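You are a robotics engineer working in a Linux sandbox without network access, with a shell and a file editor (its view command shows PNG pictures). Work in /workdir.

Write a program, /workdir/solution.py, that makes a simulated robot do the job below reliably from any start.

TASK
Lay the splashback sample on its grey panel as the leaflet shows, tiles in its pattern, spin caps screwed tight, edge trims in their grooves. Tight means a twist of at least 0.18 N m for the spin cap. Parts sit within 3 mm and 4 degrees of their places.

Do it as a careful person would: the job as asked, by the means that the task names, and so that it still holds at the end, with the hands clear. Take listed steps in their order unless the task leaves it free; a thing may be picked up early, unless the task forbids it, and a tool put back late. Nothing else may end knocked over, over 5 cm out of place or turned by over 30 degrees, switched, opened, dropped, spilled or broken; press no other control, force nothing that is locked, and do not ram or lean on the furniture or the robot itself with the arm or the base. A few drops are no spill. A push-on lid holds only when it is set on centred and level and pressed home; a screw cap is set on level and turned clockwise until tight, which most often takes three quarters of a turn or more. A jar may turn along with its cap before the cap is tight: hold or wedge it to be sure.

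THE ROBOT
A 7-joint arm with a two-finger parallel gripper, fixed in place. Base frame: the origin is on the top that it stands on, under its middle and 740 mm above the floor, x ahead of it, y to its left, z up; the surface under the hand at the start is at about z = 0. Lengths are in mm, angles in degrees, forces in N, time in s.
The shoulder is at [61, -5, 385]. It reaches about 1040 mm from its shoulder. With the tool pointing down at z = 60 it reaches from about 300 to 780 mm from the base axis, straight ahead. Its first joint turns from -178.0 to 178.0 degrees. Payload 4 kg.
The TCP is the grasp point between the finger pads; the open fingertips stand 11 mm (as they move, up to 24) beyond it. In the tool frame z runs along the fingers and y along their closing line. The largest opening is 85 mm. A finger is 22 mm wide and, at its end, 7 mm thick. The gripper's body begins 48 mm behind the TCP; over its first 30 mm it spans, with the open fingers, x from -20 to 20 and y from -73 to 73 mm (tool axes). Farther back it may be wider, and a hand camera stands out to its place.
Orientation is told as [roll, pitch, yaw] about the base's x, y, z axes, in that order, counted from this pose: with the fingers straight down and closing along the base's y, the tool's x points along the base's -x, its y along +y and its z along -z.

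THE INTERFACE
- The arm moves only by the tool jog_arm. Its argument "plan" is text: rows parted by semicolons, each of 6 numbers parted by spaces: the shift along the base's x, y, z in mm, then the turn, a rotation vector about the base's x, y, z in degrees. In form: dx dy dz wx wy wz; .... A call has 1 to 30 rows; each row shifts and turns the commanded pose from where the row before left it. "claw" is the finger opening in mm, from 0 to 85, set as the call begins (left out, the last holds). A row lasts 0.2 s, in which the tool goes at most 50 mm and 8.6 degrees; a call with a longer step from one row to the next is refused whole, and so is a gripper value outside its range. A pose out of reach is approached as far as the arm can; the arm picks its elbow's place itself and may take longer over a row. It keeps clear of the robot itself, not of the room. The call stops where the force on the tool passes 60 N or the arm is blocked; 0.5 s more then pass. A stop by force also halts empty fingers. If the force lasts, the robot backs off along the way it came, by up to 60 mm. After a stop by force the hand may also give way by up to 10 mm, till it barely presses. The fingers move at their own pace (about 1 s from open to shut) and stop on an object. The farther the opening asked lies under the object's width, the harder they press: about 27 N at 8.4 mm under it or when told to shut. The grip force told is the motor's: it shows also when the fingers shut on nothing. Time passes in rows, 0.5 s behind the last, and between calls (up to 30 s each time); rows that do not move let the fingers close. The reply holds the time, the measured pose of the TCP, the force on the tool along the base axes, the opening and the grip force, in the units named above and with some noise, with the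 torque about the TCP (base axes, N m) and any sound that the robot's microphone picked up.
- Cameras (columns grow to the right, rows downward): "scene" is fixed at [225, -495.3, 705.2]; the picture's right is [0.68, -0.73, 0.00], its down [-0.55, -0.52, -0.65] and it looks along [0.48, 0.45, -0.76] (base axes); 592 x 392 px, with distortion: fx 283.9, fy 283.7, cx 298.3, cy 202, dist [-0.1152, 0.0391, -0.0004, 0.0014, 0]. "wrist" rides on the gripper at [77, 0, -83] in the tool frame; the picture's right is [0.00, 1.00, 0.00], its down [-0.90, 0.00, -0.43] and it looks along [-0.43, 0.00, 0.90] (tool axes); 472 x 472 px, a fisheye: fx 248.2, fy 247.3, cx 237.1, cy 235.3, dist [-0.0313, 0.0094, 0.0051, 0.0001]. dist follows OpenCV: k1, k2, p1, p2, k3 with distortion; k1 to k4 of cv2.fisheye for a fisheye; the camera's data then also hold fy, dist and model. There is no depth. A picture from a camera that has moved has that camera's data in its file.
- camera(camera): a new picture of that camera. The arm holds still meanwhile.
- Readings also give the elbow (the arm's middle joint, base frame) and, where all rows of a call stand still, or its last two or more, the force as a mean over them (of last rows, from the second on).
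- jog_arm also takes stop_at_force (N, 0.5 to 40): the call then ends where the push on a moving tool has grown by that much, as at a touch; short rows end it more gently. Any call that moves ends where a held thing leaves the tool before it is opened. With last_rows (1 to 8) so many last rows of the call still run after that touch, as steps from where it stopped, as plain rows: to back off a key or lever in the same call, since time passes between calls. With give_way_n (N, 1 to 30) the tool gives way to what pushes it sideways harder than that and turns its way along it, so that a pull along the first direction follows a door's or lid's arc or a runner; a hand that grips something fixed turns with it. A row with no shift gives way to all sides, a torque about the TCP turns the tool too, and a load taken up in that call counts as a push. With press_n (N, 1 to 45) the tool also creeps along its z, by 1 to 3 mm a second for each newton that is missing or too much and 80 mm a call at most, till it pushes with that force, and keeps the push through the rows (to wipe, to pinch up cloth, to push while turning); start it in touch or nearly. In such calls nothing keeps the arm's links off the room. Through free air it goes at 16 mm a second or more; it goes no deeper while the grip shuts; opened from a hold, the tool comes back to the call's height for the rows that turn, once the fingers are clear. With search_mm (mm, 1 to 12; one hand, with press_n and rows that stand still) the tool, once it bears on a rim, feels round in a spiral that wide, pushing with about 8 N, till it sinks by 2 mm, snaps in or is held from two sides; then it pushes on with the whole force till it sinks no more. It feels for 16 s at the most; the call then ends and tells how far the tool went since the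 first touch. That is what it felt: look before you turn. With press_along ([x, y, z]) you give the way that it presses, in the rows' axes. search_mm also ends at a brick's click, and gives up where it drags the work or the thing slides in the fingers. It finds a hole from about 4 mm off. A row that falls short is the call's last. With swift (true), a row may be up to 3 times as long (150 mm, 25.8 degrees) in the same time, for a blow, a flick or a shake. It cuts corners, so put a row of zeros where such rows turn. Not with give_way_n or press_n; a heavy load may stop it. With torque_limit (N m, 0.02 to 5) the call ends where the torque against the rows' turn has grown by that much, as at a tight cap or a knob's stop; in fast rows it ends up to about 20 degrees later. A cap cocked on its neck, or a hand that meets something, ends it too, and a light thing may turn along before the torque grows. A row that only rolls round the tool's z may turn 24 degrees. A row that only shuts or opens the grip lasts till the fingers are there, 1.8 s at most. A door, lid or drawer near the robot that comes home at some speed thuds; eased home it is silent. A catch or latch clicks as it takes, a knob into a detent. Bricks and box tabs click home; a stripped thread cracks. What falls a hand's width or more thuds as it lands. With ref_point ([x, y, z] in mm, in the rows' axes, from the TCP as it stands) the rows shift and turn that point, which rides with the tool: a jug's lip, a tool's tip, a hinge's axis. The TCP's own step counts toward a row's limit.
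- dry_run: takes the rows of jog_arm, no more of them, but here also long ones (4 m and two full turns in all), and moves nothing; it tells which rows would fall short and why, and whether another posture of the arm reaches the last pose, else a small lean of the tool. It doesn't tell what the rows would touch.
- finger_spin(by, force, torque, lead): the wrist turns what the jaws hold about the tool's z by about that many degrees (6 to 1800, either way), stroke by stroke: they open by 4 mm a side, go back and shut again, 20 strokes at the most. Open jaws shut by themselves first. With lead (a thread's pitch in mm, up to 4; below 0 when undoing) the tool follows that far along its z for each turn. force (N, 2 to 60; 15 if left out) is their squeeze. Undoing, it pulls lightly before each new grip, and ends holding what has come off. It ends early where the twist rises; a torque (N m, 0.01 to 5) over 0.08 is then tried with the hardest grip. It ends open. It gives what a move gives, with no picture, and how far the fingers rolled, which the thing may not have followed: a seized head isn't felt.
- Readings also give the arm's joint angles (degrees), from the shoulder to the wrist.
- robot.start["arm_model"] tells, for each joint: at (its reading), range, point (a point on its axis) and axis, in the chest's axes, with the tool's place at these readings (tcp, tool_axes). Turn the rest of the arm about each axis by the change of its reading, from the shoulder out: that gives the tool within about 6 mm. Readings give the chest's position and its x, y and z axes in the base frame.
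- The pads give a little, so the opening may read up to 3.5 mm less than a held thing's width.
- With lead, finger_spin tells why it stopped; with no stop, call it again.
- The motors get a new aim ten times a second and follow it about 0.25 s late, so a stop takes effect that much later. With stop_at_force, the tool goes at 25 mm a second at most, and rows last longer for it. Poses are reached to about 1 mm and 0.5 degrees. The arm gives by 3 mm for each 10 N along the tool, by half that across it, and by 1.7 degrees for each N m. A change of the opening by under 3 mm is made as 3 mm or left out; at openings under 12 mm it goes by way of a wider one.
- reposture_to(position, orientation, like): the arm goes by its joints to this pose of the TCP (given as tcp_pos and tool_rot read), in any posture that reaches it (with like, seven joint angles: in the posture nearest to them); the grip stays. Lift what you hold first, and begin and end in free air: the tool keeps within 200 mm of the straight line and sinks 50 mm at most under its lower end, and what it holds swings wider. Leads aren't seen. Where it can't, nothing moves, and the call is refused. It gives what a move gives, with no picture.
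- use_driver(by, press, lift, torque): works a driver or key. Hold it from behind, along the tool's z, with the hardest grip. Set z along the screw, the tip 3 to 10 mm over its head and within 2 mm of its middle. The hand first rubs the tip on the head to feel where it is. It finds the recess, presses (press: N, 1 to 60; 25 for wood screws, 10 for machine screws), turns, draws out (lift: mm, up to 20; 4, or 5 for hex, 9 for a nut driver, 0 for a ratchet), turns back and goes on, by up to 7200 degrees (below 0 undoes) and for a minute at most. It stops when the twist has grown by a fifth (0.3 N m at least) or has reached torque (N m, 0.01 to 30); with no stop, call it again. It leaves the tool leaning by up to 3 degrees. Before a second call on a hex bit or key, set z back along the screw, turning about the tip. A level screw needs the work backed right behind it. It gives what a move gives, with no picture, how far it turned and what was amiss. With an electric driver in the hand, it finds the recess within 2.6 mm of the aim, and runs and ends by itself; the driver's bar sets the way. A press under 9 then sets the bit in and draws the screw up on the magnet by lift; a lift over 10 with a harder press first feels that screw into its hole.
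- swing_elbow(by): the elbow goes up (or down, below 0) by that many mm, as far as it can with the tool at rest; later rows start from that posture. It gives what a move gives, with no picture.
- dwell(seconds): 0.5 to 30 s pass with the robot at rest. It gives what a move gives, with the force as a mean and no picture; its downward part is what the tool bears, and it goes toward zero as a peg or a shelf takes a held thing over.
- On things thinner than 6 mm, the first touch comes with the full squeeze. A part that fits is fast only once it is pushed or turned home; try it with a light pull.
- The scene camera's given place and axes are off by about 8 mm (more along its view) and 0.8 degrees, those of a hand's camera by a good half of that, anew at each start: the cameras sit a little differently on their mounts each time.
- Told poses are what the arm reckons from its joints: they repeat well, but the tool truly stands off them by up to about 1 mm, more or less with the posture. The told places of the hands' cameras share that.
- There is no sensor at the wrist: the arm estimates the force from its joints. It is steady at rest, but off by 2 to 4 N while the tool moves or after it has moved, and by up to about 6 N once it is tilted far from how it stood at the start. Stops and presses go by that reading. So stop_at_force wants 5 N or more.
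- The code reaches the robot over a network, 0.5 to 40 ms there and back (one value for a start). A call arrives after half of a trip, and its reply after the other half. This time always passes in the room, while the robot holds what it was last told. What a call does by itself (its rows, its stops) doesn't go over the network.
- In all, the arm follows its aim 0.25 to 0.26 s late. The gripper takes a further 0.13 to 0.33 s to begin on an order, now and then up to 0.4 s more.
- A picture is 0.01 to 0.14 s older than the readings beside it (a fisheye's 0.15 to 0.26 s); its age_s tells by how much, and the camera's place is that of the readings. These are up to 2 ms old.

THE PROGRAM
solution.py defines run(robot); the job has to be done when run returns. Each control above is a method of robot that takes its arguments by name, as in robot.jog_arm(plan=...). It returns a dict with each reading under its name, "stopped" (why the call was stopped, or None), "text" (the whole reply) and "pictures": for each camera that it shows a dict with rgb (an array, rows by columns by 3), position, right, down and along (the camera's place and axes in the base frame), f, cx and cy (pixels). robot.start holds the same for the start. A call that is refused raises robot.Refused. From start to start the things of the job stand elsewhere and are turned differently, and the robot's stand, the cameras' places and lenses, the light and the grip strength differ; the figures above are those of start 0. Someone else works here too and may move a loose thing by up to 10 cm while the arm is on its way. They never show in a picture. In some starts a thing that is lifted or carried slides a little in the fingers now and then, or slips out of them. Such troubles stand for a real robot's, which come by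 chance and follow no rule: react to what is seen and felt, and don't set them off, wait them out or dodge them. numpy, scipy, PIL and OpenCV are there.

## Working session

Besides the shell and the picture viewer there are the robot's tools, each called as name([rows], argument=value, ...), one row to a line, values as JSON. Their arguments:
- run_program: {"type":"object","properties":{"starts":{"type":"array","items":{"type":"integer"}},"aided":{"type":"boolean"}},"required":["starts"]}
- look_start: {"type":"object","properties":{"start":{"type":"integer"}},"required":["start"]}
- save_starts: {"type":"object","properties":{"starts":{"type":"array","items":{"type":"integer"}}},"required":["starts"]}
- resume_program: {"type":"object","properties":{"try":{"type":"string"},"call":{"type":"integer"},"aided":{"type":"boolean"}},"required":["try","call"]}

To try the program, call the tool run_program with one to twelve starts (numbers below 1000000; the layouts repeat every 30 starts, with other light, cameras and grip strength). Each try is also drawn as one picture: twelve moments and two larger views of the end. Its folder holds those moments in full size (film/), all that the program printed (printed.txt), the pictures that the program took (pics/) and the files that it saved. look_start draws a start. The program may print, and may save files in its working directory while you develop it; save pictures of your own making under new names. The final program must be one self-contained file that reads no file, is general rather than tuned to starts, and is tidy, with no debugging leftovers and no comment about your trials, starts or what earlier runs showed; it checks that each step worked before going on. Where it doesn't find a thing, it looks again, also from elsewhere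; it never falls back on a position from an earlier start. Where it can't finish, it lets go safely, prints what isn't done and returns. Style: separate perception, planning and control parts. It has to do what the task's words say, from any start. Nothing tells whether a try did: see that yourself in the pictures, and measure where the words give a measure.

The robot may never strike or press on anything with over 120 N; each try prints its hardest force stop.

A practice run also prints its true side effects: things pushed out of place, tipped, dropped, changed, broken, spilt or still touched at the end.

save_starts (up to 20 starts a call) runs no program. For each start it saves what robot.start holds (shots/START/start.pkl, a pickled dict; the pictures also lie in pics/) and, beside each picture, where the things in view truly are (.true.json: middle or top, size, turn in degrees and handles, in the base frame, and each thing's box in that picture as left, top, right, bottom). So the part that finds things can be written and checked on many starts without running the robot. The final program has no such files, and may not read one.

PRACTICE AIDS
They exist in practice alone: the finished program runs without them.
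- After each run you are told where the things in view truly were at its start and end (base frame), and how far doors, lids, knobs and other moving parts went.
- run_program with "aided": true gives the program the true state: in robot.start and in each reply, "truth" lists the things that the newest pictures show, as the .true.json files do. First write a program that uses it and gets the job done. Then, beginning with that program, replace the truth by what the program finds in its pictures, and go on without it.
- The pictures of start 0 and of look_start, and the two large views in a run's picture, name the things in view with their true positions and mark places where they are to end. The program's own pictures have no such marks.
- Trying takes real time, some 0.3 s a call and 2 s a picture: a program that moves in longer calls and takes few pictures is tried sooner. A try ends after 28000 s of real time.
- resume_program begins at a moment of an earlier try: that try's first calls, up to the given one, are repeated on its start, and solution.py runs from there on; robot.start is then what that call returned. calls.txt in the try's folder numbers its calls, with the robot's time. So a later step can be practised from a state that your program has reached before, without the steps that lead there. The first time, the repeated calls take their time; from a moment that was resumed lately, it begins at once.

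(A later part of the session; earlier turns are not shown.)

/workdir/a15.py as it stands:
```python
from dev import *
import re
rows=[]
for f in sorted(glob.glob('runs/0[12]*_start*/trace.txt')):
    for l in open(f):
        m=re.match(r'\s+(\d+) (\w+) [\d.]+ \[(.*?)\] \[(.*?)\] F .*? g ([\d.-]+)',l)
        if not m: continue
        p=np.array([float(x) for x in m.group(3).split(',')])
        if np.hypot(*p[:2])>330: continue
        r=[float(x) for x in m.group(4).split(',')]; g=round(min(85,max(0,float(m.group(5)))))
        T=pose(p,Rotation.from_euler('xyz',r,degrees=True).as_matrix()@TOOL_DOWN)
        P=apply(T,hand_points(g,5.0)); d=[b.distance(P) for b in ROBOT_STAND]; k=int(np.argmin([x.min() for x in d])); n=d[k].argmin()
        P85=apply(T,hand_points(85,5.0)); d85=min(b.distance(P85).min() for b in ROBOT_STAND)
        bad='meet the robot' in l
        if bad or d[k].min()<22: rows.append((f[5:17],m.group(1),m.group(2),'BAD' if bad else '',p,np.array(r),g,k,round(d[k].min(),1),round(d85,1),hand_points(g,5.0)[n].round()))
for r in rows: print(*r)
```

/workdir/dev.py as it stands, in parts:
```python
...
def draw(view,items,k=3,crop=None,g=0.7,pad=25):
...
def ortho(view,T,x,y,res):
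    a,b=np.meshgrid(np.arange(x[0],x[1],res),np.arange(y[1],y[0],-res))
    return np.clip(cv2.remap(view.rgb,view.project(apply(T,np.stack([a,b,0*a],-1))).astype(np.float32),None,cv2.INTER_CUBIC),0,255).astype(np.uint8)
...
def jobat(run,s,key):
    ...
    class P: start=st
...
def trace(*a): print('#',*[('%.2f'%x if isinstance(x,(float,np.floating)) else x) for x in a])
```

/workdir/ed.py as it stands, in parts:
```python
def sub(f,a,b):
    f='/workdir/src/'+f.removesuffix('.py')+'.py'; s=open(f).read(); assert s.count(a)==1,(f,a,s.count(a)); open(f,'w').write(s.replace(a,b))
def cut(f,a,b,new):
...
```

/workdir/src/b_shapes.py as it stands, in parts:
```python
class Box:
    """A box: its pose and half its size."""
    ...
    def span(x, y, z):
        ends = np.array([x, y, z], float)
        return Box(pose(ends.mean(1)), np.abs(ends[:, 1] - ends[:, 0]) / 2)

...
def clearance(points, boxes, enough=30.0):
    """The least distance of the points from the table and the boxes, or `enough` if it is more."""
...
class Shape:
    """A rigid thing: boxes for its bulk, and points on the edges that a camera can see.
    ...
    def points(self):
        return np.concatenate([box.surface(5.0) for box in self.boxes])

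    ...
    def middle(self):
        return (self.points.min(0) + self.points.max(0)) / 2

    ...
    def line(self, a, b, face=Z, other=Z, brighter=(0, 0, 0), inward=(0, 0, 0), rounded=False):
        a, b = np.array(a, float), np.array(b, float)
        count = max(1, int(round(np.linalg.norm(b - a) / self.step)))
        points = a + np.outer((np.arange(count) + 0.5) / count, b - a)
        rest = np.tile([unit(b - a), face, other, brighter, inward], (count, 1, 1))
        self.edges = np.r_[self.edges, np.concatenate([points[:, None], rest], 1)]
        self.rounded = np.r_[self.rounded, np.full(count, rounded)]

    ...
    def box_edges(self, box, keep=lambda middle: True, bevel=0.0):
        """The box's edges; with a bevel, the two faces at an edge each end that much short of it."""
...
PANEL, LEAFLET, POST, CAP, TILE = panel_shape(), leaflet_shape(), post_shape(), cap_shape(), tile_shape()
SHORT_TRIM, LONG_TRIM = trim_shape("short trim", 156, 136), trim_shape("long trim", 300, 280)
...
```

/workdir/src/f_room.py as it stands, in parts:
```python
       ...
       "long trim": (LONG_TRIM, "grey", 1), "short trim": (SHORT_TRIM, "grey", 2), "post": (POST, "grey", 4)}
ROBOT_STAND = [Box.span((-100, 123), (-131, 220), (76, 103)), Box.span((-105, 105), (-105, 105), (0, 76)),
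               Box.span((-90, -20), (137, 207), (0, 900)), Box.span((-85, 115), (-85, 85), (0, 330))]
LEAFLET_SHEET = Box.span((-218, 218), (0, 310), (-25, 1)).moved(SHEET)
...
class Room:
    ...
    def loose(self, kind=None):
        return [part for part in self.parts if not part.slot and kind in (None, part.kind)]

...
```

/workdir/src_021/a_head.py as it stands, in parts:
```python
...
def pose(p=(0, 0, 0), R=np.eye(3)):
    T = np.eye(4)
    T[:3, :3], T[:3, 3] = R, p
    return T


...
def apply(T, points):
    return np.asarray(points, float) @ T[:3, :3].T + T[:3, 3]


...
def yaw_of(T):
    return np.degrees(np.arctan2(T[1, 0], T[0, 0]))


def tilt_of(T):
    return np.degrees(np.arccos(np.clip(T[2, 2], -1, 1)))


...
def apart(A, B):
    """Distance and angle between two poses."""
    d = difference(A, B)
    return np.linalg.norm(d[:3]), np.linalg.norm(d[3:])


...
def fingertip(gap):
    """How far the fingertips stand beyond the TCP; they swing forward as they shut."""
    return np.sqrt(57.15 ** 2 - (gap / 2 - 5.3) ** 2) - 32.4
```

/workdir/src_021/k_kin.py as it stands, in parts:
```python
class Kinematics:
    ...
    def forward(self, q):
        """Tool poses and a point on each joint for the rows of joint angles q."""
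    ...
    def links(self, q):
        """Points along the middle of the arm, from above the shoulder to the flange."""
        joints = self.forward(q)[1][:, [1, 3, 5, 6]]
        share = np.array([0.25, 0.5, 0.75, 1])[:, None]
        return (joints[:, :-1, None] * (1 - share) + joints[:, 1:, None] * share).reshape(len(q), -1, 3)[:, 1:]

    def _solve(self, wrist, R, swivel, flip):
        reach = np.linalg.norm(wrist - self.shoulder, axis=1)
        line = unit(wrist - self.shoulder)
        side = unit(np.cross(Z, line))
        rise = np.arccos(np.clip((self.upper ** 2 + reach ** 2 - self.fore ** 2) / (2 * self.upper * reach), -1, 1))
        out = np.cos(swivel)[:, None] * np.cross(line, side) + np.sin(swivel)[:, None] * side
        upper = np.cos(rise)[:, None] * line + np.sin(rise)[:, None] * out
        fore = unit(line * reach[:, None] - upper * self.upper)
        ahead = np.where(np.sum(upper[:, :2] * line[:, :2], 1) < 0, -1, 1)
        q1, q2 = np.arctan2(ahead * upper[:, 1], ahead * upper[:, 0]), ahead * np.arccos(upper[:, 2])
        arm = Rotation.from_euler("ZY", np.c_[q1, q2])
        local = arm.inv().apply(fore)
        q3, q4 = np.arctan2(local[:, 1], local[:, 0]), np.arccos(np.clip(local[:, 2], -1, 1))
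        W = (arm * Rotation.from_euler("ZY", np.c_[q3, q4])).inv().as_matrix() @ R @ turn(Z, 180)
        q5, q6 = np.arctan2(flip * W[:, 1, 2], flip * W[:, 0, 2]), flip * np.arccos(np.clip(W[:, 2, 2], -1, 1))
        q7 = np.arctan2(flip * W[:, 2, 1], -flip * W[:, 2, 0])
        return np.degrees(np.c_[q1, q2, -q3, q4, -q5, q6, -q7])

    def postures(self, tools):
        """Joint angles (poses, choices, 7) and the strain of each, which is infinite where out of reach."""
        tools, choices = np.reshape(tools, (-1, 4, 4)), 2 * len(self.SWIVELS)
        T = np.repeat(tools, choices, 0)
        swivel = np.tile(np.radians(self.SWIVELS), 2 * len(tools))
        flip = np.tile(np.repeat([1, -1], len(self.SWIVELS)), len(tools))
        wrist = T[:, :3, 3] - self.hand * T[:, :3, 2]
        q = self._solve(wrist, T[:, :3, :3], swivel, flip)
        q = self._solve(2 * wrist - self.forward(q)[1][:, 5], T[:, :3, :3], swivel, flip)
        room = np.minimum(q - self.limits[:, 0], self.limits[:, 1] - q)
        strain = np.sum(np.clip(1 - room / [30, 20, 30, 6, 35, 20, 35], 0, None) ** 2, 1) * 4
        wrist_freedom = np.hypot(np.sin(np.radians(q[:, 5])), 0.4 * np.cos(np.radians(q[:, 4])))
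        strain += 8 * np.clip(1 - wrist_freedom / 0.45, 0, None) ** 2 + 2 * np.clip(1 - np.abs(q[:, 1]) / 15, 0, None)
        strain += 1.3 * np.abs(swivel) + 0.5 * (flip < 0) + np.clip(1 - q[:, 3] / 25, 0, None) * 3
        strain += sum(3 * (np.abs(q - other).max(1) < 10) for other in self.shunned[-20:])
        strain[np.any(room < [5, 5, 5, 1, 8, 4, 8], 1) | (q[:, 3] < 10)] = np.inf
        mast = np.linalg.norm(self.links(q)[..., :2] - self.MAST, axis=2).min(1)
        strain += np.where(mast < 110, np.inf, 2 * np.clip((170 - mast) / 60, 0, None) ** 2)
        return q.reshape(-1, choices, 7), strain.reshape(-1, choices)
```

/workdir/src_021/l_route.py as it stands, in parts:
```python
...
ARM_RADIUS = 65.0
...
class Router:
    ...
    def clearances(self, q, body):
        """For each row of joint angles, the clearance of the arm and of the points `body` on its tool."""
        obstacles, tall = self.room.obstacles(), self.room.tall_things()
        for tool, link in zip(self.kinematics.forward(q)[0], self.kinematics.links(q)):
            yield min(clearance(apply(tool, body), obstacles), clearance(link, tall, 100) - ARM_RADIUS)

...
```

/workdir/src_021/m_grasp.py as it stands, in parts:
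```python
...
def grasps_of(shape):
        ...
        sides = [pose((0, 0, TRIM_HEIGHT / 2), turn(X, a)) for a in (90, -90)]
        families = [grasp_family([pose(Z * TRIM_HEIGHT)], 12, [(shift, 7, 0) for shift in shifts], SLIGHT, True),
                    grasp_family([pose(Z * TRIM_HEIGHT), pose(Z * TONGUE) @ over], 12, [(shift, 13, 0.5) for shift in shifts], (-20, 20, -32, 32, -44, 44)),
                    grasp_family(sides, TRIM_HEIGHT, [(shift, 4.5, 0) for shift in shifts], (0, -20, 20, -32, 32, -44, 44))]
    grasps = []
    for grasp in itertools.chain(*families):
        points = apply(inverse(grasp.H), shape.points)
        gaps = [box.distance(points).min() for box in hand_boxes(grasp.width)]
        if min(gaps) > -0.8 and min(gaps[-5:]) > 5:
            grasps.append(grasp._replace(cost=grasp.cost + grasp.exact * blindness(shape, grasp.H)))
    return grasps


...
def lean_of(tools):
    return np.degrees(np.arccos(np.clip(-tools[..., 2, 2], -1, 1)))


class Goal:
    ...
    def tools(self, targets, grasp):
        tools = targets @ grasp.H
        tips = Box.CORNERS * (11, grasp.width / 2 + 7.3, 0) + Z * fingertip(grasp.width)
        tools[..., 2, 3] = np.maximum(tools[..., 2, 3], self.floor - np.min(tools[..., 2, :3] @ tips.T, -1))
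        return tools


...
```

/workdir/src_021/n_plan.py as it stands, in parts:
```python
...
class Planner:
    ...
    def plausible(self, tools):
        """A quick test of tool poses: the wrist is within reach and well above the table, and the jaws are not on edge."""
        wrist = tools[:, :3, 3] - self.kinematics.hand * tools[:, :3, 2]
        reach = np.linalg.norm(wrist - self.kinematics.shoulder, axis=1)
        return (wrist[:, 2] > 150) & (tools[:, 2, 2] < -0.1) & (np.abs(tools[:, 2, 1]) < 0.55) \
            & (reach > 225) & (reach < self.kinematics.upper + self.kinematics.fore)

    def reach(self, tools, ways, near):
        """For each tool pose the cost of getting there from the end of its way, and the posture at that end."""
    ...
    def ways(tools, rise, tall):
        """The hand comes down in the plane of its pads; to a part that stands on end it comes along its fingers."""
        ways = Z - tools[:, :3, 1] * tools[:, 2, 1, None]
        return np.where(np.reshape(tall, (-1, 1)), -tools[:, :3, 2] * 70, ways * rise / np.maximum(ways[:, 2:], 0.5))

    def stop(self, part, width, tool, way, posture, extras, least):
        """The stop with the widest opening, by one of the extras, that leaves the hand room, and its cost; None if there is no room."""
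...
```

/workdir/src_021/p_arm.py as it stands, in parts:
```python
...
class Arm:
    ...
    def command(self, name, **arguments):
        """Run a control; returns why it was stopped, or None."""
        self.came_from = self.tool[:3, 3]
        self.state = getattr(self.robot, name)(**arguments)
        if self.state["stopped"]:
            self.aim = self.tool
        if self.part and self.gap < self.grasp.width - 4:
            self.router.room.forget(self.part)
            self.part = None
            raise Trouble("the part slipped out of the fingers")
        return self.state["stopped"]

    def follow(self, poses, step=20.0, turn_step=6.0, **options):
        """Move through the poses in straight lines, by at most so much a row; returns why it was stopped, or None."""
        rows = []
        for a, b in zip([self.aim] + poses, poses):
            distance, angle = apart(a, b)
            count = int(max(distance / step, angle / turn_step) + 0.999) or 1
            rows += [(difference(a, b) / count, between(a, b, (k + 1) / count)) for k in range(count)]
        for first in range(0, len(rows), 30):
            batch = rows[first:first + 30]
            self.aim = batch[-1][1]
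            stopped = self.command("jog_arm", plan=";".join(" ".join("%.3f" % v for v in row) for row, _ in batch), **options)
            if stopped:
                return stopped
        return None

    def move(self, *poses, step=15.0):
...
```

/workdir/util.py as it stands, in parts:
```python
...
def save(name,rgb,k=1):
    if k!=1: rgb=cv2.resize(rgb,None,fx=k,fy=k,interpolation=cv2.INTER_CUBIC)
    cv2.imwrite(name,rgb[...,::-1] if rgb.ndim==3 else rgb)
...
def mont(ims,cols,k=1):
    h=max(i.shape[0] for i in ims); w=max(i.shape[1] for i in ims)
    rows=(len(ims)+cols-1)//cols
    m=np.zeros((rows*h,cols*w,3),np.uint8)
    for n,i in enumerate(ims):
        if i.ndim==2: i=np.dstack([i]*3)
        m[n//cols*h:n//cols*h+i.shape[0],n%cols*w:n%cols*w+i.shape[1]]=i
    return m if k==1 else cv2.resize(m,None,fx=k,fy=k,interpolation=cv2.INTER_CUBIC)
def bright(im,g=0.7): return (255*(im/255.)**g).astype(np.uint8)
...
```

View /workdir/shots/16/pics/000_scene.png

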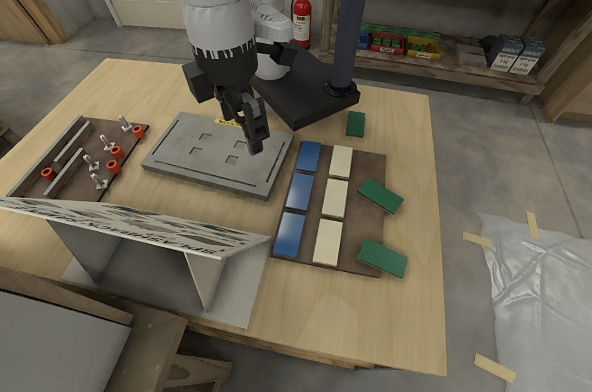

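```bash
cd /workdir && grep "=====\|^# plan\|^# pick\|^# shoved\|^# examined\|TROUBLE\|^# put" runs/021_start196/trace.txt | sed -n '/far centre tile\|near left/,$p' | head -24 | cut -c1-170; cat a3.py | head -30; cat > a16.py <<'E'
from dev import *
job=jobat('021',196,'near left tile'); r=job.room; P=job.planner
for p in r.loose('green'): print(p.middle,yaw_of(p.T),tilt_of(p.T))
p=min(r.loose('green'),key=lambda p:p.middle[0]); near=np.array([60,40,0,120,0,20,0.])
G=grasps_of(TILE); tools=p.T@np.array([g.H for g in G]); ways=P.ways(tools,50,False)
c,q=P.reach(tools,ways,near); print(len(G),P.plausible(tools).sum(),np.isfinite(c).sum())
for n in np.flatnonzero(np.isfinite(c)): print(G[n].width,lean_of(tools[n]).round(),tools[n][:3,3],tools[n][:3,2],c[n].round(1),q[n].round(),P.stop(p,G[n].width,tools[n],ways[n],q[n],(22,12,7,4),1.0)[1])
E
python3 a16.py | head -40
```

```text
# ===== near left post 133
# plan 4.40 slot 10.00 10.00 14
# pick post [545.41 -77.34  30.5 ] 0.00 0.69 [-0.8  -0.41  0.    0.   -0.   -0.3 ] T[546.0, -77.0, 31.0] y-30 t0
# ===== near left post 172
# ===== near right post 172
# plan 3.30 slot 10.00 10.00 12.50
# pick post [598.38 -27.26  30.5 ] 0.00 0.59 [-0.77 -0.56  0.    0.   -0.   -0.31] T[599.0, -27.0, 31.0] y75 t0
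# ===== near right post 211
# ===== middle centre tile 211
# plan 4.85 slot 0.00 0.00 50
# pick blue [186.24 343.79  14.  ] 0.00 0.72 [-0.14  0.24  0.    0.   -0.   -0.04] T[186.0, 344.0, 14.0] y45 t0
# ===== middle centre tile 250
# ===== middle left tile 250
# plan 4.80 slot 0.00 0.00 50
# pick cream [ 47.94 322.37  14.  ] 0.00 0.74 [ 0.31 -0.22  0.   -0.    0.   -0.  ] T[47.0, 323.0, 14.0] y45 t0
# ===== middle left tile 287
# ===== middle right tile 287
# plan 4.88 slot 0.00 0.00 50
# pick green [ 34.32 456.37  14.  ] 0.00 0.67 [-0.03  0.    0.   -0.    0.    0.15] T[34.0, 457.0, 14.0] y-72 t0
# ===== middle right tile 323
# ===== far centre tile 338
# plan 8.20 slot 7.54 0.00 50
# pick green [135.12 574.93  13.76] 9.37 0.81 [-0.99 -1.18  2.41 -2.25 -0.48 -1.13] T[135.0, 575.0, 14.0] y124 t10
# ===== far centre tile 373
from dev import *
import collections
def why(P,part,near,T=None):
    r=P.room; T=part.T if T is None else T
    named=[('stand',ROBOT_STAND),('sheet',r.furniture()[:1]),('lstand',r.furniture()[1:2]),('carcass',r.furniture()[2:]),('floors',r.floors()),('parts',r.part_boxes(part)),('table',[])]
    grasps=grasps_of(part.shape); tools=T@np.array([g.H for g in grasps]); ways=P.ways(tools,50,False); c,q=P.reach(tools,ways,near); res=[]
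    for n in np.flatnonzero(np.isfinite(c)):
        g=grasps[n]; op=min(85,round(g.width+7)); pts=apply(tools[n],np.r_[hand_points(op,5.0),hand_points(round(g.width),8.0)]); tips=pts[:,2]<tools[n][2,3]+5
        d={}
        for name,b in named:
            off=0 if name=='table' else 100
            bb=[x.moved(pose(Z*off)) for x in b]
            d[name+'-tip']=clearance(pts[tips]+Z*off,bb,9); d[name]=min(clearance(pts[~tips]+Z*off+ways[n]*sh,bb,13) for sh in (0,.5,1))-4
        k=min(d,key=d.get); res.append((d[k],k,g.width,lean_of(tools[n]),c[n]))
    res.sort(reverse=True); print('   ',collections.Counter(x[1] for x in res)); print('   ',['%.1f %s w%.0f lean%.0f c%.1f'%x for x in res[:5]])
if __name__=='__main__':
  for s,key,kind in ((171,621,'green'),(171,669,'green'),(176,602,'blue'),(176,651,'blue'),(170,623,'green'),(170,647,'green')):
    job=jobat('018',s,key); r=job.room; P=job.planner; near=np.array(job.log[-1]['state']['joint angles'])
    for part in r.loose(kind):
        print(s,key,part.middle,'tray frame',apply(inverse(r.trays[0][1]),part.middle),'x axis in leaflet',r.leaflet[:3,:3].T@part.T[:3,0],'z',r.leaflet[:3,:3].T@part.T[:3,2]); why(P,part,near)
    del job
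[-82.31 227.65   5.  ] -134.0909116642945 1.2074182697257333e-06
570 266 110
50 20.0 [-58.72 252.01  26.23] [-0.24 -0.25 -0.94] 2.4 [ 83.  48. -20. 128.  -2.  18. -50.] inf
50 20.0 [-58.22 252.53  28.23] [-0.24 -0.25 -0.94] 2.4 [ 83.  48. -20. 128.  -2.  18. -50.] inf
50 32.0 [-75.21 234.99  26.35] [-0.37 -0.38 -0.85] 2.3 [ 80.  53. -19. 124. -18.  28. -31.] inf
50 32.0 [-74.34 235.89  28.35] [-0.37 -0.38 -0.85] 2.3 [ 79.  53. -19. 124. -18.  29. -31.] inf
50 32.0 [-65.47 245.05  26.35] [-0.37 -0.38 -0.85] 1.7 [ 78.  53. -19. 122. -16.  30. -31.] inf
50 32.0 [-64.6  245.94  28.35] [-0.37 -0.38 -0.85] 1.7 [ 78.  53. -19. 122. -15.  31. -32.] inf
50 32.0 [-84.08 225.83  28.35] [-0.37 -0.38 -0.85] 3.0 [ 81.  53. -19. 125. -20.  27. -30.] inf
50 32.0 [-55.72 255.1   26.35] [-0.37 -0.38 -0.85] 1.3 [ 77.  53. -19. 120. -14.  32. -32.] inf
50 32.0 [-54.85 256.    28.35] [-0.37 -0.38 -0.85] 1.2 [ 76.  53. -19. 120. -14.  33. -32.] inf
50 32.0 [-109.77  199.31   28.35] [ 0.37  0.38 -0.85] 6.1 [ 164.   50.   -0.  135. -110.  -30.   -9.] inf
50 20.0 [-58.72 252.01  26.23] [-0.24 -0.25 -0.94] 2.7 [ 83.  48. -20. 128.  -2.  18. 130.] inf
50 20.0 [-58.22 252.53  28.23] [-0.24 -0.25 -0.94] 2.6 [ 83.  48. -20. 128.  -2.  18. 130.] inf
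50 32.0 [-109.77  199.31   28.35] [ 0.37  0.38 -0.85] 5.0 [164.  50.   0. 135.  70.  30.  -9.] inf
50 32.0 [-75.21 234.99  26.35] [-0.37 -0.38 -0.85] 3.0 [ 68.  58. -35. 123.  13.  27. 118.] inf
50 32.0 [-74.34 235.89  28.35] [-0.37 -0.38 -0.85] 2.9 [ 68.  58. -36. 123.  13.  28. 118.] inf
50 32.0 [-65.47 245.05  26.35] [-0.37 -0.38 -0.85] 2.4 [ 67.  59. -35. 122.  14.  30. 119.] inf
50 32.0 [-64.6  245.94  28.35] [-0.37 -0.38 -0.85] 2.4 [ 66.  58. -36. 121.  13.  30. 120.] inf
50 32.0 [-84.08 225.83  28.35] [-0.37 -0.38 -0.85] 3.7 [ 69.  58. -36. 125.  13.  26. 117.] inf
50 32.0 [-55.72 255.1   26.35] [-0.37 -0.38 -0.85] 2.0 [ 65.  59. -35. 120.  14.  32. 121.] inf
50 32.0 [-54.85 256.    28.35] [-0.37 -0.38 -0.85] 2.0 [ 65.  58. -36. 120.  14.  33. 121.] inf
50 44.0 [-72.29 238.01  24.93] [-0.48 -0.5  -0.72] 1.4 [ 75.  60. -17. 115. -20.  42. -23.] inf
50 44.0 [-58.37 252.37  24.93] [-0.48 -0.5  -0.72] 1.1 [ 74.  60. -17. 112. -18.  45. -24.] inf
50 44.0 [-86.2  223.64  24.93] [-0.48 -0.5  -0.72] 2.0 [ 89.  57.   0. 118. -41.  47.  -4.] inf
50 44.0 [-47.24 263.86  24.93] [-0.48 -0.5  -0.72] 1.1 [ 72.  60. -17. 110. -16.  48. -25.] inf
50 44.0 [-97.33 212.15  24.93] [-0.48 -0.5  -0.72] 2.5 [ 91.  57.   0. 120. -44.  46.  -2.] inf
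50 44.0 [-106.26  202.94   24.93] [ 0.48  0.5  -0.72] 4.8 [-155.   70.   47.  130.  -25.   22. -100.] inf
50 44.0 [-117.39  191.45   24.93] [ 0.48  0.5  -0.72] 4.1 [-153.   70.   47.  128.  -24.   26. -103.] inf
50 52.0 [-70.07 240.29  23.75] [-0.55 -0.57 -0.62] 1.2 [ 73.  65. -16. 109. -21.  52. -20.] inf
50 52.0 [-56.15 254.66  23.75] [-0.55 -0.57 -0.62] 1.2 [ 72.  65. -16. 106. -18.  55. -21.] inf
50 52.0 [-83.99 225.93  23.75] [-0.55 -0.57 -0.62] 1.6 [ 75.  65. -16. 112. -23.  49. -19.] inf
50 52.0 [-45.02 266.15  23.75] [-0.55 -0.57 -0.62] 1.2 [ 82.  64.  -0. 104. -31.  63.  -8.] inf
50 52.0 [-95.12 214.44  23.75] [-0.55 -0.57 -0.62] 1.8 [ 88.  63.   0. 114. -40.  54.  -2.] inf
50 52.0 [-94.56 215.02  23.75] [ 0.55  0.57 -0.62] 4.9 [-154.   74.   44.  127.  -11.   25. -118.] inf
50 52.0 [-108.48  200.65   23.75] [ 0.55  0.57 -0.62] 3.9 [-152.   74.   44.  125.  -12.   29. -119.] inf
50 52.0 [-119.61  189.16   23.75] [ 0.55  0.57 -0.62] 3.5 [-150.   74.   44.  123.  -12.   33. -119.] inf
50 60.0 [-67.67 242.77  22.15] [-0.6  -0.62 -0.5 ] 1.2 [ 82.  69.   0. 103. -34.  67.  -6.] inf
50 60.0 [-53.76 257.13  22.15] [-0.6  -0.62 -0.5 ] 1.2 [ 81.  69.   0.  99. -32.  70.  -7.] inf
50 60.0 [-81.59 228.41  22.15] [-0.6  -0.62 -0.5 ] 1.4 [ 84.  68.   0. 106. -36.  65.  -4.] infException ignored on flushing sys.stdout:
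BrokenPipeError: [Errno 32] Broken pipe
```

```bash
cd /workdir && cat > a17.py <<'E'
from dev import *
job=jobat('021',196,'near left tile'); r=job.room
S=Shape('s',ROBOT_STAND[:3],3.0)
for b in ROBOT_STAND[:3]: S.box_edges(Box(b.T,b.half))
S.hiders=[]
ims=[]
for i in (114,115,116,117,118,119):
    v=job.view(i); print(i,v.pose[:3,3]); ims.append(draw(v,[(S,np.eye(4))],1.5 if 0 else 2,g=0.5)[::1,::1])
save('v/a17.png',cv2.resize(mont(ims,3),None,fx=0.7,fy=0.7,interpolation=cv2.INTER_AREA))
E
python3 a17.py
```

```text
114 [-104.02  284.53  184.47]
115 [-140.83  259.34  184.15]
116 [-93.58 280.51 143.74]
117 [-176.83  214.02  219.64]
118 [-275.05  218.13  178.83]
119 [-193.16  221.13  219.26]
```

View /workdir/v/a17.png

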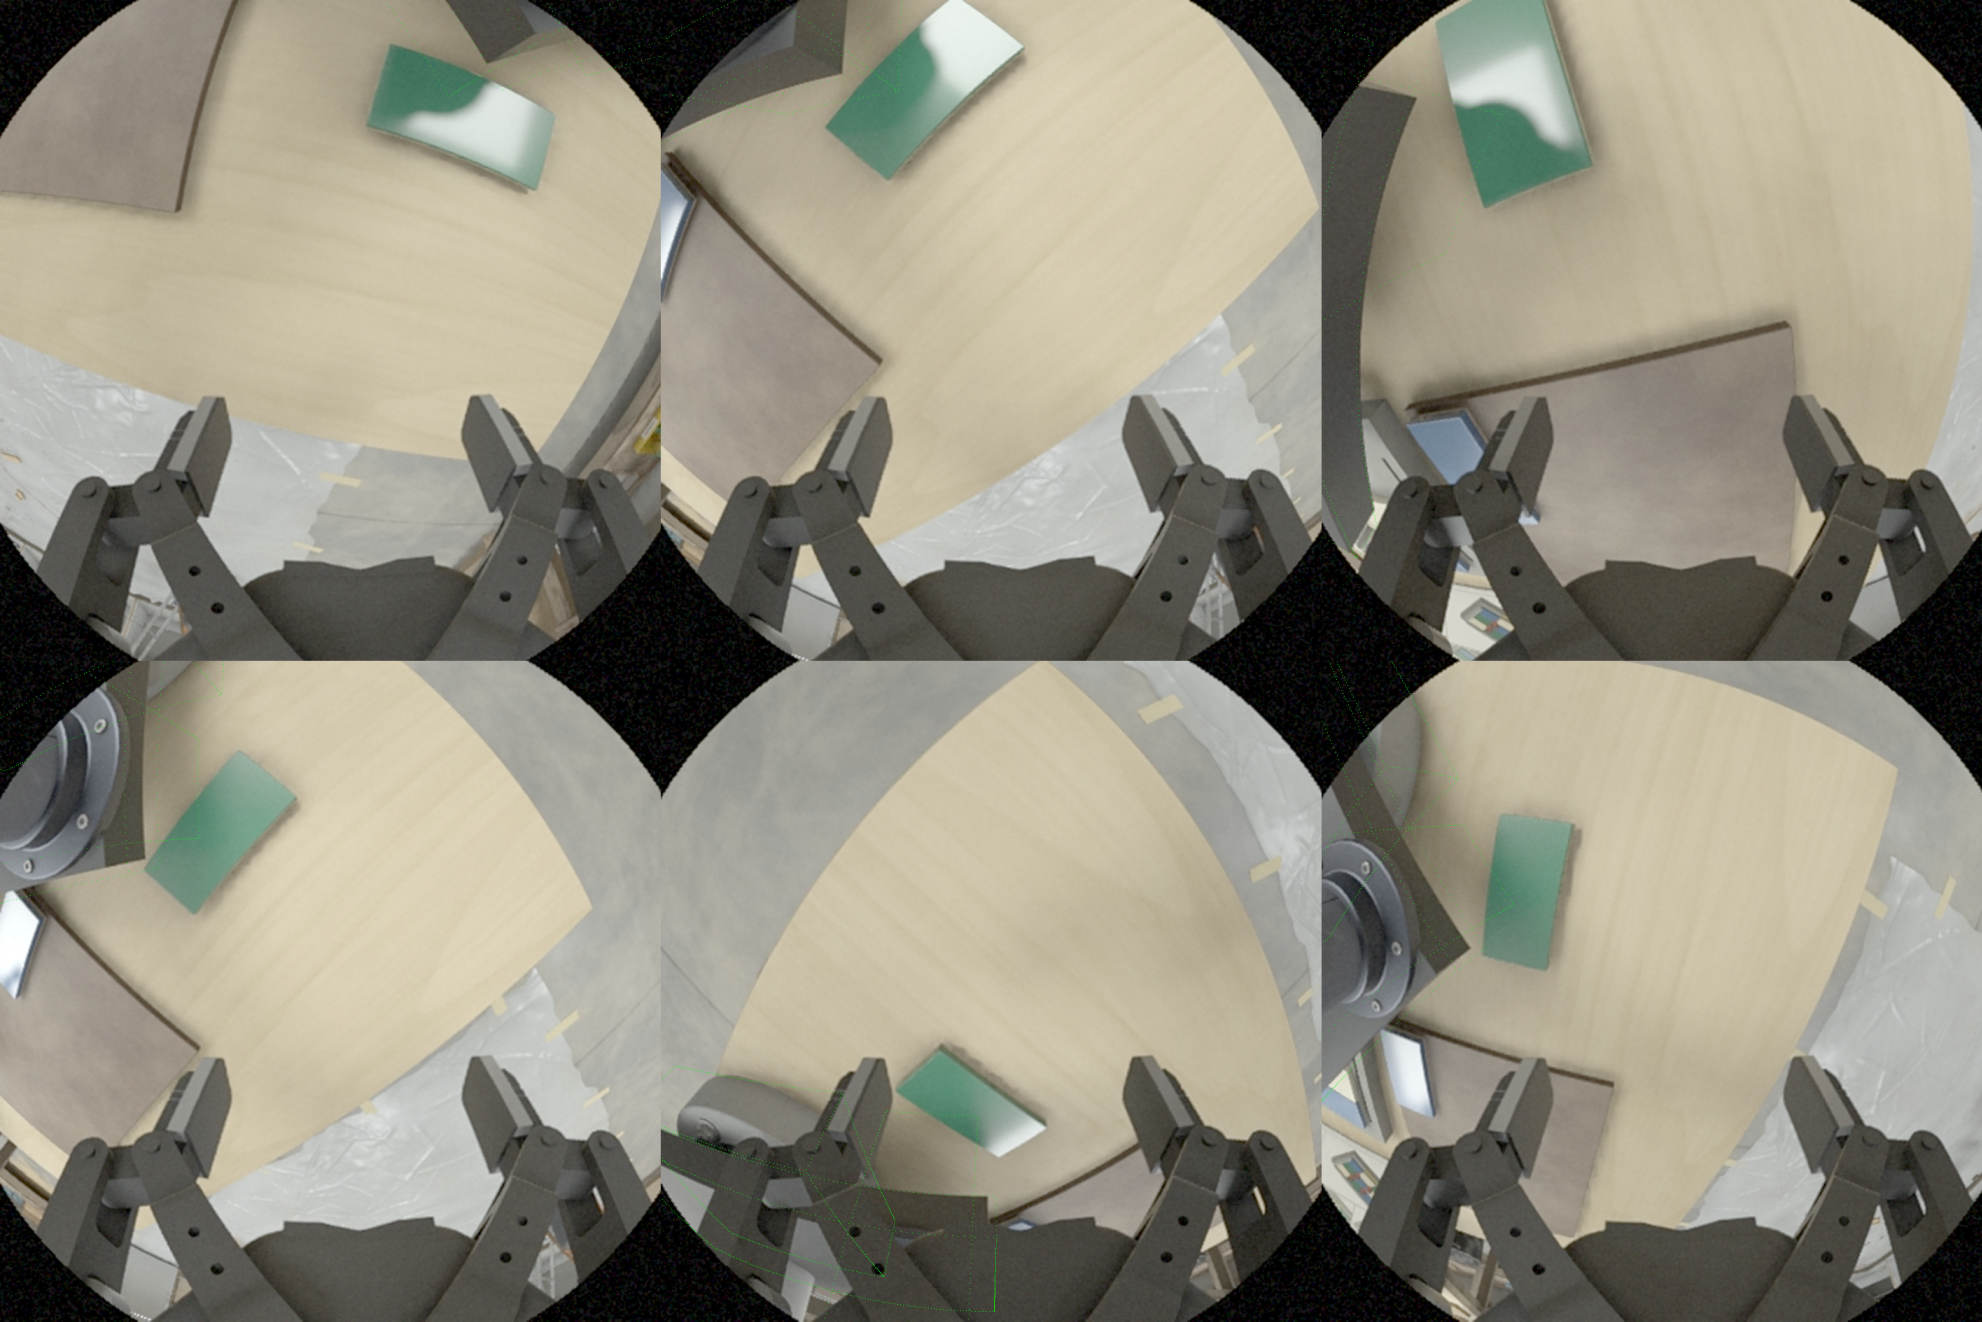

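```bash
cd /workdir && cat > a17.py <<'E'
from dev import *
job=jobat('021',196,'near left tile'); r=job.room
ims=[]
for z in (102,78):
  for i in (114,115,117,119):
    v=job.view(i); im=bright(ortho(v,pose(Z*z),(-150,50),(100,300),0.4),0.5).copy()
    for t in range(-150,51,25):
        cv2.line(im,(int((t+150)/0.4),0),(int((t+150)/0.4),500),(255,0,0) if t%50==0 else (120,0,0),1); cv2.putText(im,str(t),(int((t+150)/0.4)+2,12),0,0.4,(255,255,0))
    for t in range(100,301,25):
        cv2.line(im,(0,int((300-t)/0.4)),(500,int((300-t)/0.4)),(255,0,0) if t%50==0 else (120,0,0),1); cv2.putText(im,str(t),(2,int((300-t)/0.4)-2),0,0.4,(255,255,0))
    ims.append(im)
save('v/a17.png',mont(ims,4))
E
python3 a17.py
```

```text
(no output)
```

View /workdir/v/a17.png

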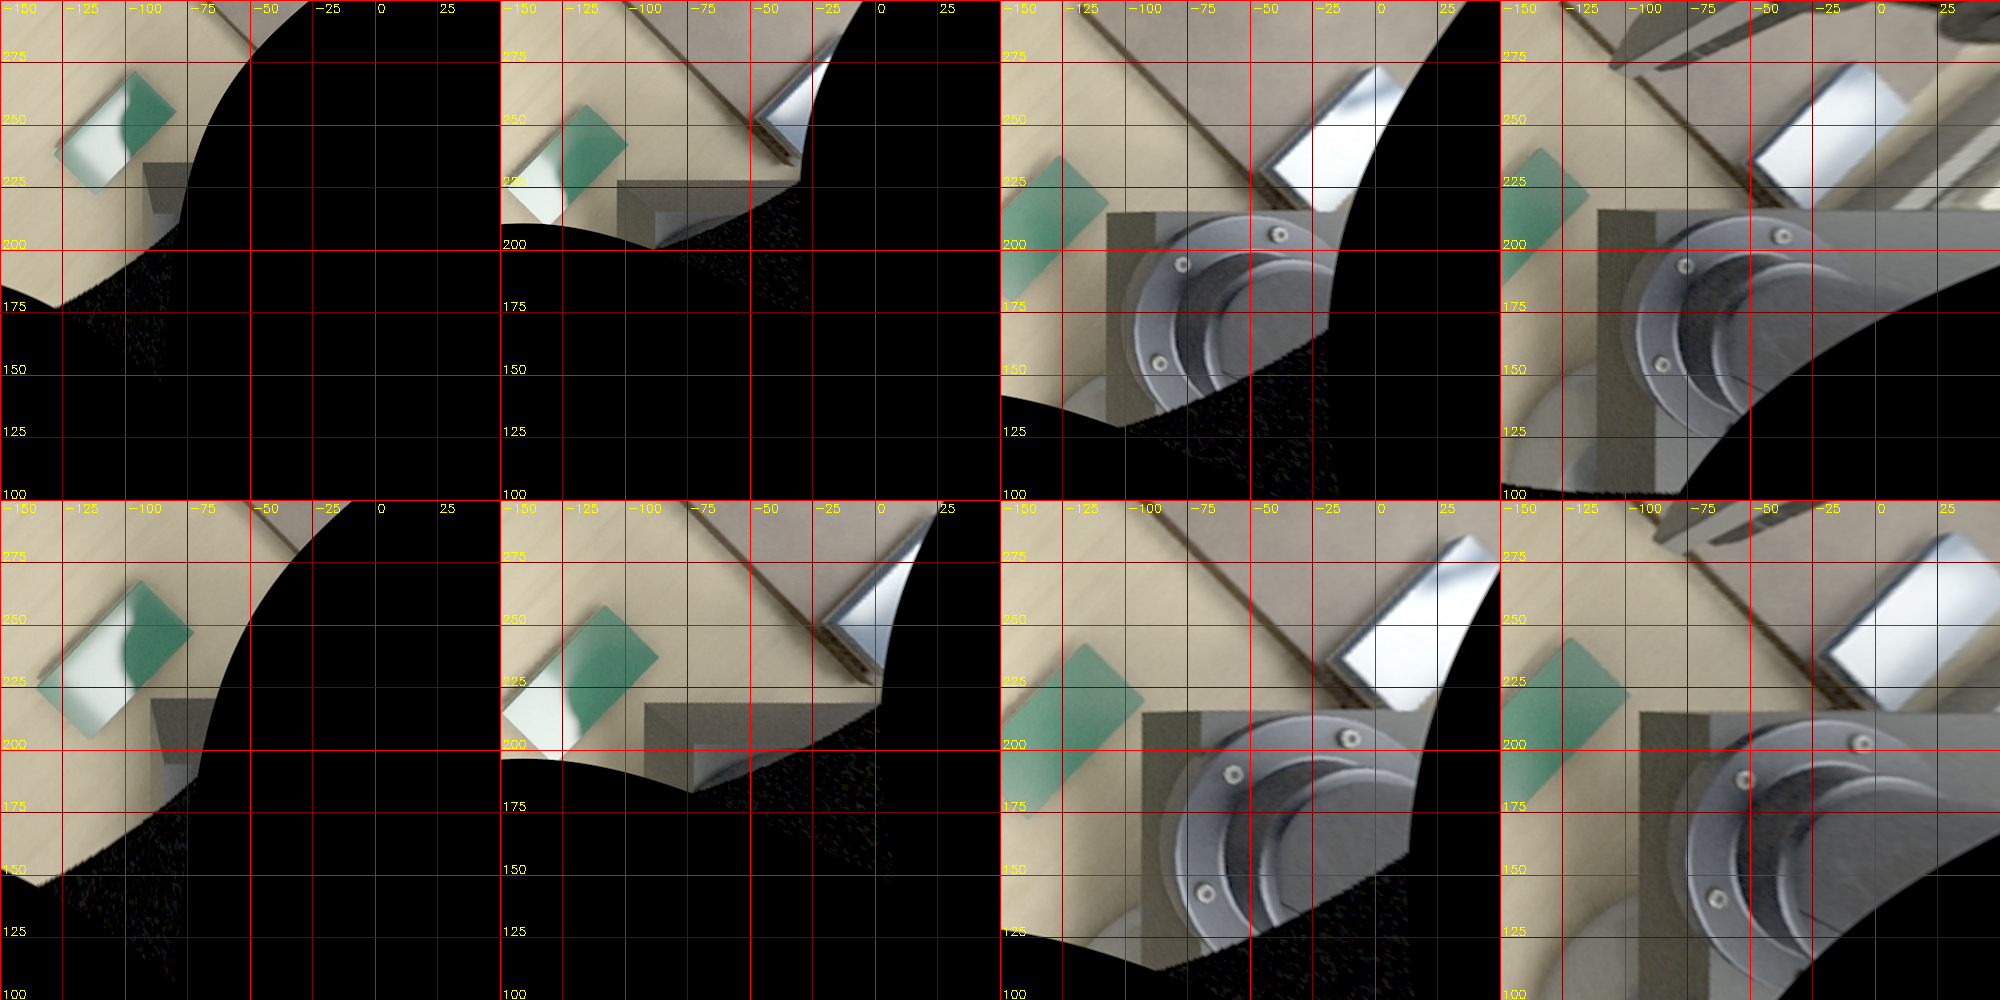

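```bash
cd /workdir
cat > a18.py <<'E'
from dev import *
import re
job=jobat('021',196,'near left tile'); K=job.planner.kinematics
def md(q):
    q=np.array(q,float)[None]; J=K.forward(q)[1][0][[1,3,5,6]]; pts=np.concatenate([np.linspace(a,b,20) for a,b in zip(J,J[1:])]); d=np.linalg.norm(pts[:,:2]-K.MAST,axis=1)
    return np.linalg.norm(K.links(q)[0,:,:2]-K.MAST,axis=1).min().round(),d.min().round(),d.argmin()//20,pts[d.argmin()].round()
for q in ([131,57,-23,107,41,48,112],[136,56,-19,109,39,47,114],[141,56,-16,110,37,46,115],[109,64,-46,107,48,55,-16],[105,65,-52,107,54,58,-12],[94,75,-78,125,84,72,-37]): print(q,md(q))
ok=[]
for f in sorted(glob.glob('runs/0[12]*_start*/trace.txt')):
    for l in open(f):
        m=re.match(r'\s+\d+ repo .* g [\d.-]+ [\d.-]+ \[([-\d, ]+)\]',l)
        if m:
            q=[int(x) for x in m.group(1).split(',')]
            if q[0]>60: ok.append((md(q)[1],q,md(q),f[5:17]))
ok.sort(key=lambda x:x[0]); 
for o in ok[:8]: print(o[1:])
print(max(o[1][0] for o in ok), sorted([o[1][0] for o in ok])[-20:])
E
python3 a18.py; n=$(grep -n "TROUBLE" runs/021_start196/trace.txt | head -1 | cut -d: -f1); sed -n "$((n-40)),$((n-22))p" runs/021_start196/trace.txt | cut -c1-140
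```

```text
[131, 57, -23, 107, 41, 48, 112] (np.float64(36.0), np.float64(20.0), np.int64(0), array([-69., 157., 519.]))
[136, 56, -19, 109, 39, 47, 114] (np.float64(48.0), np.float64(38.0), np.int64(0), array([-81., 144., 522.]))
[141, 56, -16, 110, 37, 46, 115] (np.float64(61.0), np.float64(56.0), np.int64(0), array([-93., 131., 522.]))
[109, 64, -46, 107, 48, 55, -16] (np.float64(60.0), np.float64(59.0), np.int64(0), array([  2., 189., 484.]))
[105, 65, -52, 107, 54, 58, -12] (np.float64(73.0), np.float64(73.0), np.int64(0), array([ 15., 194., 481.]))
[94, 75, -78, 125, 84, 72, -37] (np.float64(113.0), np.float64(111.0), np.int64(0), array([ 56., 171., 433.]))
([107, 62, -39, 100, 52, 52, 105], (np.float64(67.0), np.float64(66.0), np.int64(0), array([  9., 188., 491.])), '021_start196')
([105, 65, -52, 107, 54, 58, -12], (np.float64(73.0), np.float64(73.0), np.int64(0), array([ 15., 194., 481.])), '021_start196')
([101, 65, -56, 107, 60, 58, -7], (np.float64(87.0), np.float64(87.0), np.int64(0), array([ 29., 197., 481.])), '021_start196')
([95, 76, -60, 110, 69, 92, 140], (np.float64(109.0), np.float64(107.0), np.int64(0), array([ 52., 171., 430.])), '015_start29/')
([94, 73, -63, 110, 67, 93, 140], (np.float64(112.0), np.float64(110.0), np.int64(0), array([ 55., 169., 439.])), '015_start29/')
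([94, 75, -78, 125, 84, 72, -37], (np.float64(113.0), np.float64(111.0), np.int64(0), array([ 56., 171., 433.])), '021_start196')
([94, 75, -84, 110, 78, 79, 8], (np.float64(113.0), np.float64(111.0), np.int64(0), array([ 56., 171., 433.])), '021_start196')
([94, 76, -78, 120, 83, 72, -62], (np.float64(113.0), np.float64(111.0), np.int64(0), array([ 56., 171., 430.])), '021_start196')
107 [89, 89, 89, 89, 89, 90, 90, 90, 91, 92, 92, 93, 94, 94, 94, 94, 95, 101, 105, 107]
   541 repo 876.1 [-29.6, 325.3, 79.6] [0.1, 0.0, 30.3] F [0.2, 3.0, -1.8] M 0.02 g 0.0 34.9 [77, 51, -40, 127, 73, 32, 35]   
   542 repo 880.1 [-165.5, 451.3, 79.6] [0.0, -0.1, 82.2] F [1.2, 3.2, -1.5] M 0.02 g 0.0 35.4 [88, 64, -51, 94, 60, 53, 100]   
   REFUSED reposture_to [-193.  249.   45.] [127.  58. -26. 106.  43.  48. 111.] it found no way there; nothing moved
   544 repo 881.6 [-198.2, 337.0, 51.6] [-9.3, 5.7, 99.0] F [-0.2, 3.5, -0.5] M -0.07 g 0.0 35.6 [107, 62, -39, 100, 52, 52, 105]   
   REFUSED reposture_to [-193.  249.   45.] [127.  58. -26. 106.  43.  48. 111.] it found no way there; nothing moved
   REFUSED reposture_to [-199.  289.   46.] [117.  60. -32. 103.  48.  50. 108.] it found no way there; nothing moved
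   REFUSED reposture_to [-200.  312.   48.] [112.  61. -35. 101.  50.  50. 107.] it found no way there; nothing moved
   548 jog_ 883.2 [-199.7, 312.2, 48.3] [-11.3, 7.0, 102.4] F [3.4, 3.1, -0.7] M -0.12 g 0.0 35.4    
   REFUSED reposture_to [-199.  289.   46.] [117.  60. -32. 103.  48.  50. 108.] it found no way there; nothing moved
   550 jog_ 884.3 [-198.9, 289.0, 46.0] [-13.3, 8.1, 105.5] F [3.0, 3.0, -0.7] M -0.31 g 0.0 35.3    
   REFUSED reposture_to [-193.  249.   45.] [127.  58. -26. 106.  43.  48. 111.] it found no way there; nothing moved
   REFUSED reposture_to [-196.  268.   45.] [122.  59. -29. 104.  45.  49. 110.] it found no way there; nothing moved
   553 jog_ 885.8 [-195.8, 267.8, 45.2] [-15.3, 9.3, 108.4] F [2.6, 4.0, -0.1] M -0.08 g 0.0 35.5    
   REFUSED reposture_to [-193.  249.   45.] [127.  58. -26. 106.  43.  48. 111.] it found no way there; nothing moved
   555 jog_ 887.1 [-192.4, 248.9, 45.3] [-17.4, 10.1, 111.6] F [0.9, 4.1, 0.1] M -0.1 g 0.0 35.1    
   REFUSED reposture_to [-152.  148.   79.] [165.  51.  -0. 118.  26.  42. 122.] it found no way there; nothing moved
   REFUSED reposture_to [-172.  188.   57.] [146.  55. -13. 112.  34.  45. 117.] it found no way there; nothing moved
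   REFUSED reposture_to [-183.  215.   49.] [136.  56. -19. 109.  39.  47. 114.] it found no way there; nothing moved
   REFUSED reposture_to [-188.  231.   47.] [131.  57. -23. 107.  41.  48. 112.] it found no way there; nothing moved
```

```bash
cd /workdir && python3 - <<'E'
from ed import *
sub('f_room.py','''ROBOT_STAND = [Box.span((-100, 123), (-131, 220), (76, 103)), Box.span((-105, 105), (-105, 105), (0, 76)),
               Box.span((-90, -20), (137, 207), (0, 900)), Box.span((-85, 115), (-85, 85), (0, 330))]''',
'''ROBOT_STAND = [Box.span((-90, 123), (-131, 217), (69, 103)), Box.span((-105, 105), (-105, 105), (0, 69)),
               Box.span((-101, -9), (124, 216), (100, 112)), Box.span((-90, -20), (137, 207), (100, 900)), Box.span((-85, 115), (-85, 85), (0, 330))]''')
sub('k_kin.py','''    def _solve(''','''    def from_mast(self, q):
        return np.linalg.norm(self.links(q)[..., :2] - self.MAST, axis=2).min(1)

    def _solve(''')
sub('k_kin.py','''        mast = np.linalg.norm(self.links(q)[..., :2] - self.MAST, axis=2).min(1)
        strain += np.where(mast < 110, np.inf,''','''        mast = self.from_mast(q) * (q[:, 0] < 120)      # the arm cannot get past it
        strain += np.where(mast < 110, np.inf,''')
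sub('l_route.py','''        for tool, link in zip(self.kinematics.forward(q)[0], self.kinematics.links(q)):
            yield min(clearance(apply(tool, body), obstacles), clearance(link, tall, 100) - ARM_RADIUS)''',
'''        for tool, link, mast in zip(self.kinematics.forward(q)[0], self.kinematics.links(q), self.kinematics.from_mast(q)):
            yield min(clearance(apply(tool, body), obstacles), clearance(link, tall, 100) - ARM_RADIUS, mast - 75)''')
sub('m_grasp.py','''        if min(gaps) > -0.8 and min(gaps[-5:]) > 5:
''','''        pinched = points[(np.abs(points[:, 0]) < 11) & (points[:, 2] < fingertip(grasp.width)), 1]
        if min(gaps) > -0.8 and min(gaps[-5:]) > 5 and min(pinched.max(initial=0), -pinched.min(initial=0)) > grasp.width / 2 - 1.5:
''')
sub('p_arm.py','''        if self.state["stopped"]:
            self.aim = self.tool
''','''        stopped = self.state["stopped"] or ("it fell short" if apart(self.tool, self.aim)[0] > 6 else None)
        if stopped:
            self.aim = self.tool
''')
sub('p_arm.py','''        return self.state["stopped"]

''','''        return stopped

''')
E
cat > a19.py <<'E'
from dev import *
import collections
for s in (POST,CAP,TILE,SHORT_TRIM,LONG_TRIM): print(s.name,len(grasps_of(s)),collections.Counter((g.width,g.exact) for g in grasps_of(s)))
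E
python3 a19.py; mkdir -p /tmp/old && sed 's#/workdir/src/#/workdir/src_021/#' dev.py > devold.py && sed 's/from dev /from devold /' a19.py | python3 -; sed -n 60,78p src/n_plan.py
```

```text
post 728 Counter({(14, False): 456, (26, False): 200, (12.5, True): 36, (14, True): 36})
cap 512 Counter({(27.3, True): 336, (27.3, False): 176})
tile 570 Counter({(50, False): 190, (50, True): 140, (49.3, False): 120, (10.0, False): 120})
short trim 458 Counter({(25.0, False): 196, (12, False): 164, (12, True): 98})
long trim 422 Counter({(25.0, False): 176, (12, False): 148, (12, True): 98})
post 888 Counter({(14, False): 600, (26, False): 216, (12.5, True): 36, (14, True): 36})
cap 512 Counter({(27.3, True): 336, (27.3, False): 176})
tile 570 Counter({(50, False): 190, (50, True): 140, (49.3, False): 120, (10.0, False): 120})
short trim 458 Counter({(25.0, False): 196, (12, False): 164, (12, True): 98})
long trim 422 Counter({(25.0, False): 176, (12, False): 148, (12, True): 98})
        if clearance(rising, above) < -2:
            return []
        grasps = grasps or grasps_of(part.shape)
        tools = T @ np.array([grasp.H for grasp in grasps])
        ways = self.ways(tools, PICK_RISE, part.shape.stands_tall(T))
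        costs, postures = self.reach(tools, ways, near)
        found = []
        for n in np.flatnonzero(np.isfinite(costs)):
            stop, tightness = self.stop(part, grasps[n].width, tools[n], ways[n], postures[n], (22, 12, 7, 4), 1.0)
            tried = sum(np.all(np.less(apart(grasps[n].H, other.H), (10, 15))) for other in part.tried)
            found += [(costs[n] + lean_of(tools[n]) / 20 + tightness + grasps[n].cost + 1.5 * tried, grasps[n], stop)] if stop else []
        return found

    def transfers(self, part, picks, goal, count=1):
        """The cheapest few transfers to different targets of the goal that begin with one of the picks."""
        picks = [pick for pick in picks if pick[1].exact or not goal.slot]
        if not picks or not len(goal.targets):
            return []
        tools = np.concatenate([goal.tools(goal.targets, grasp) for _, grasp, _ in picks])
```

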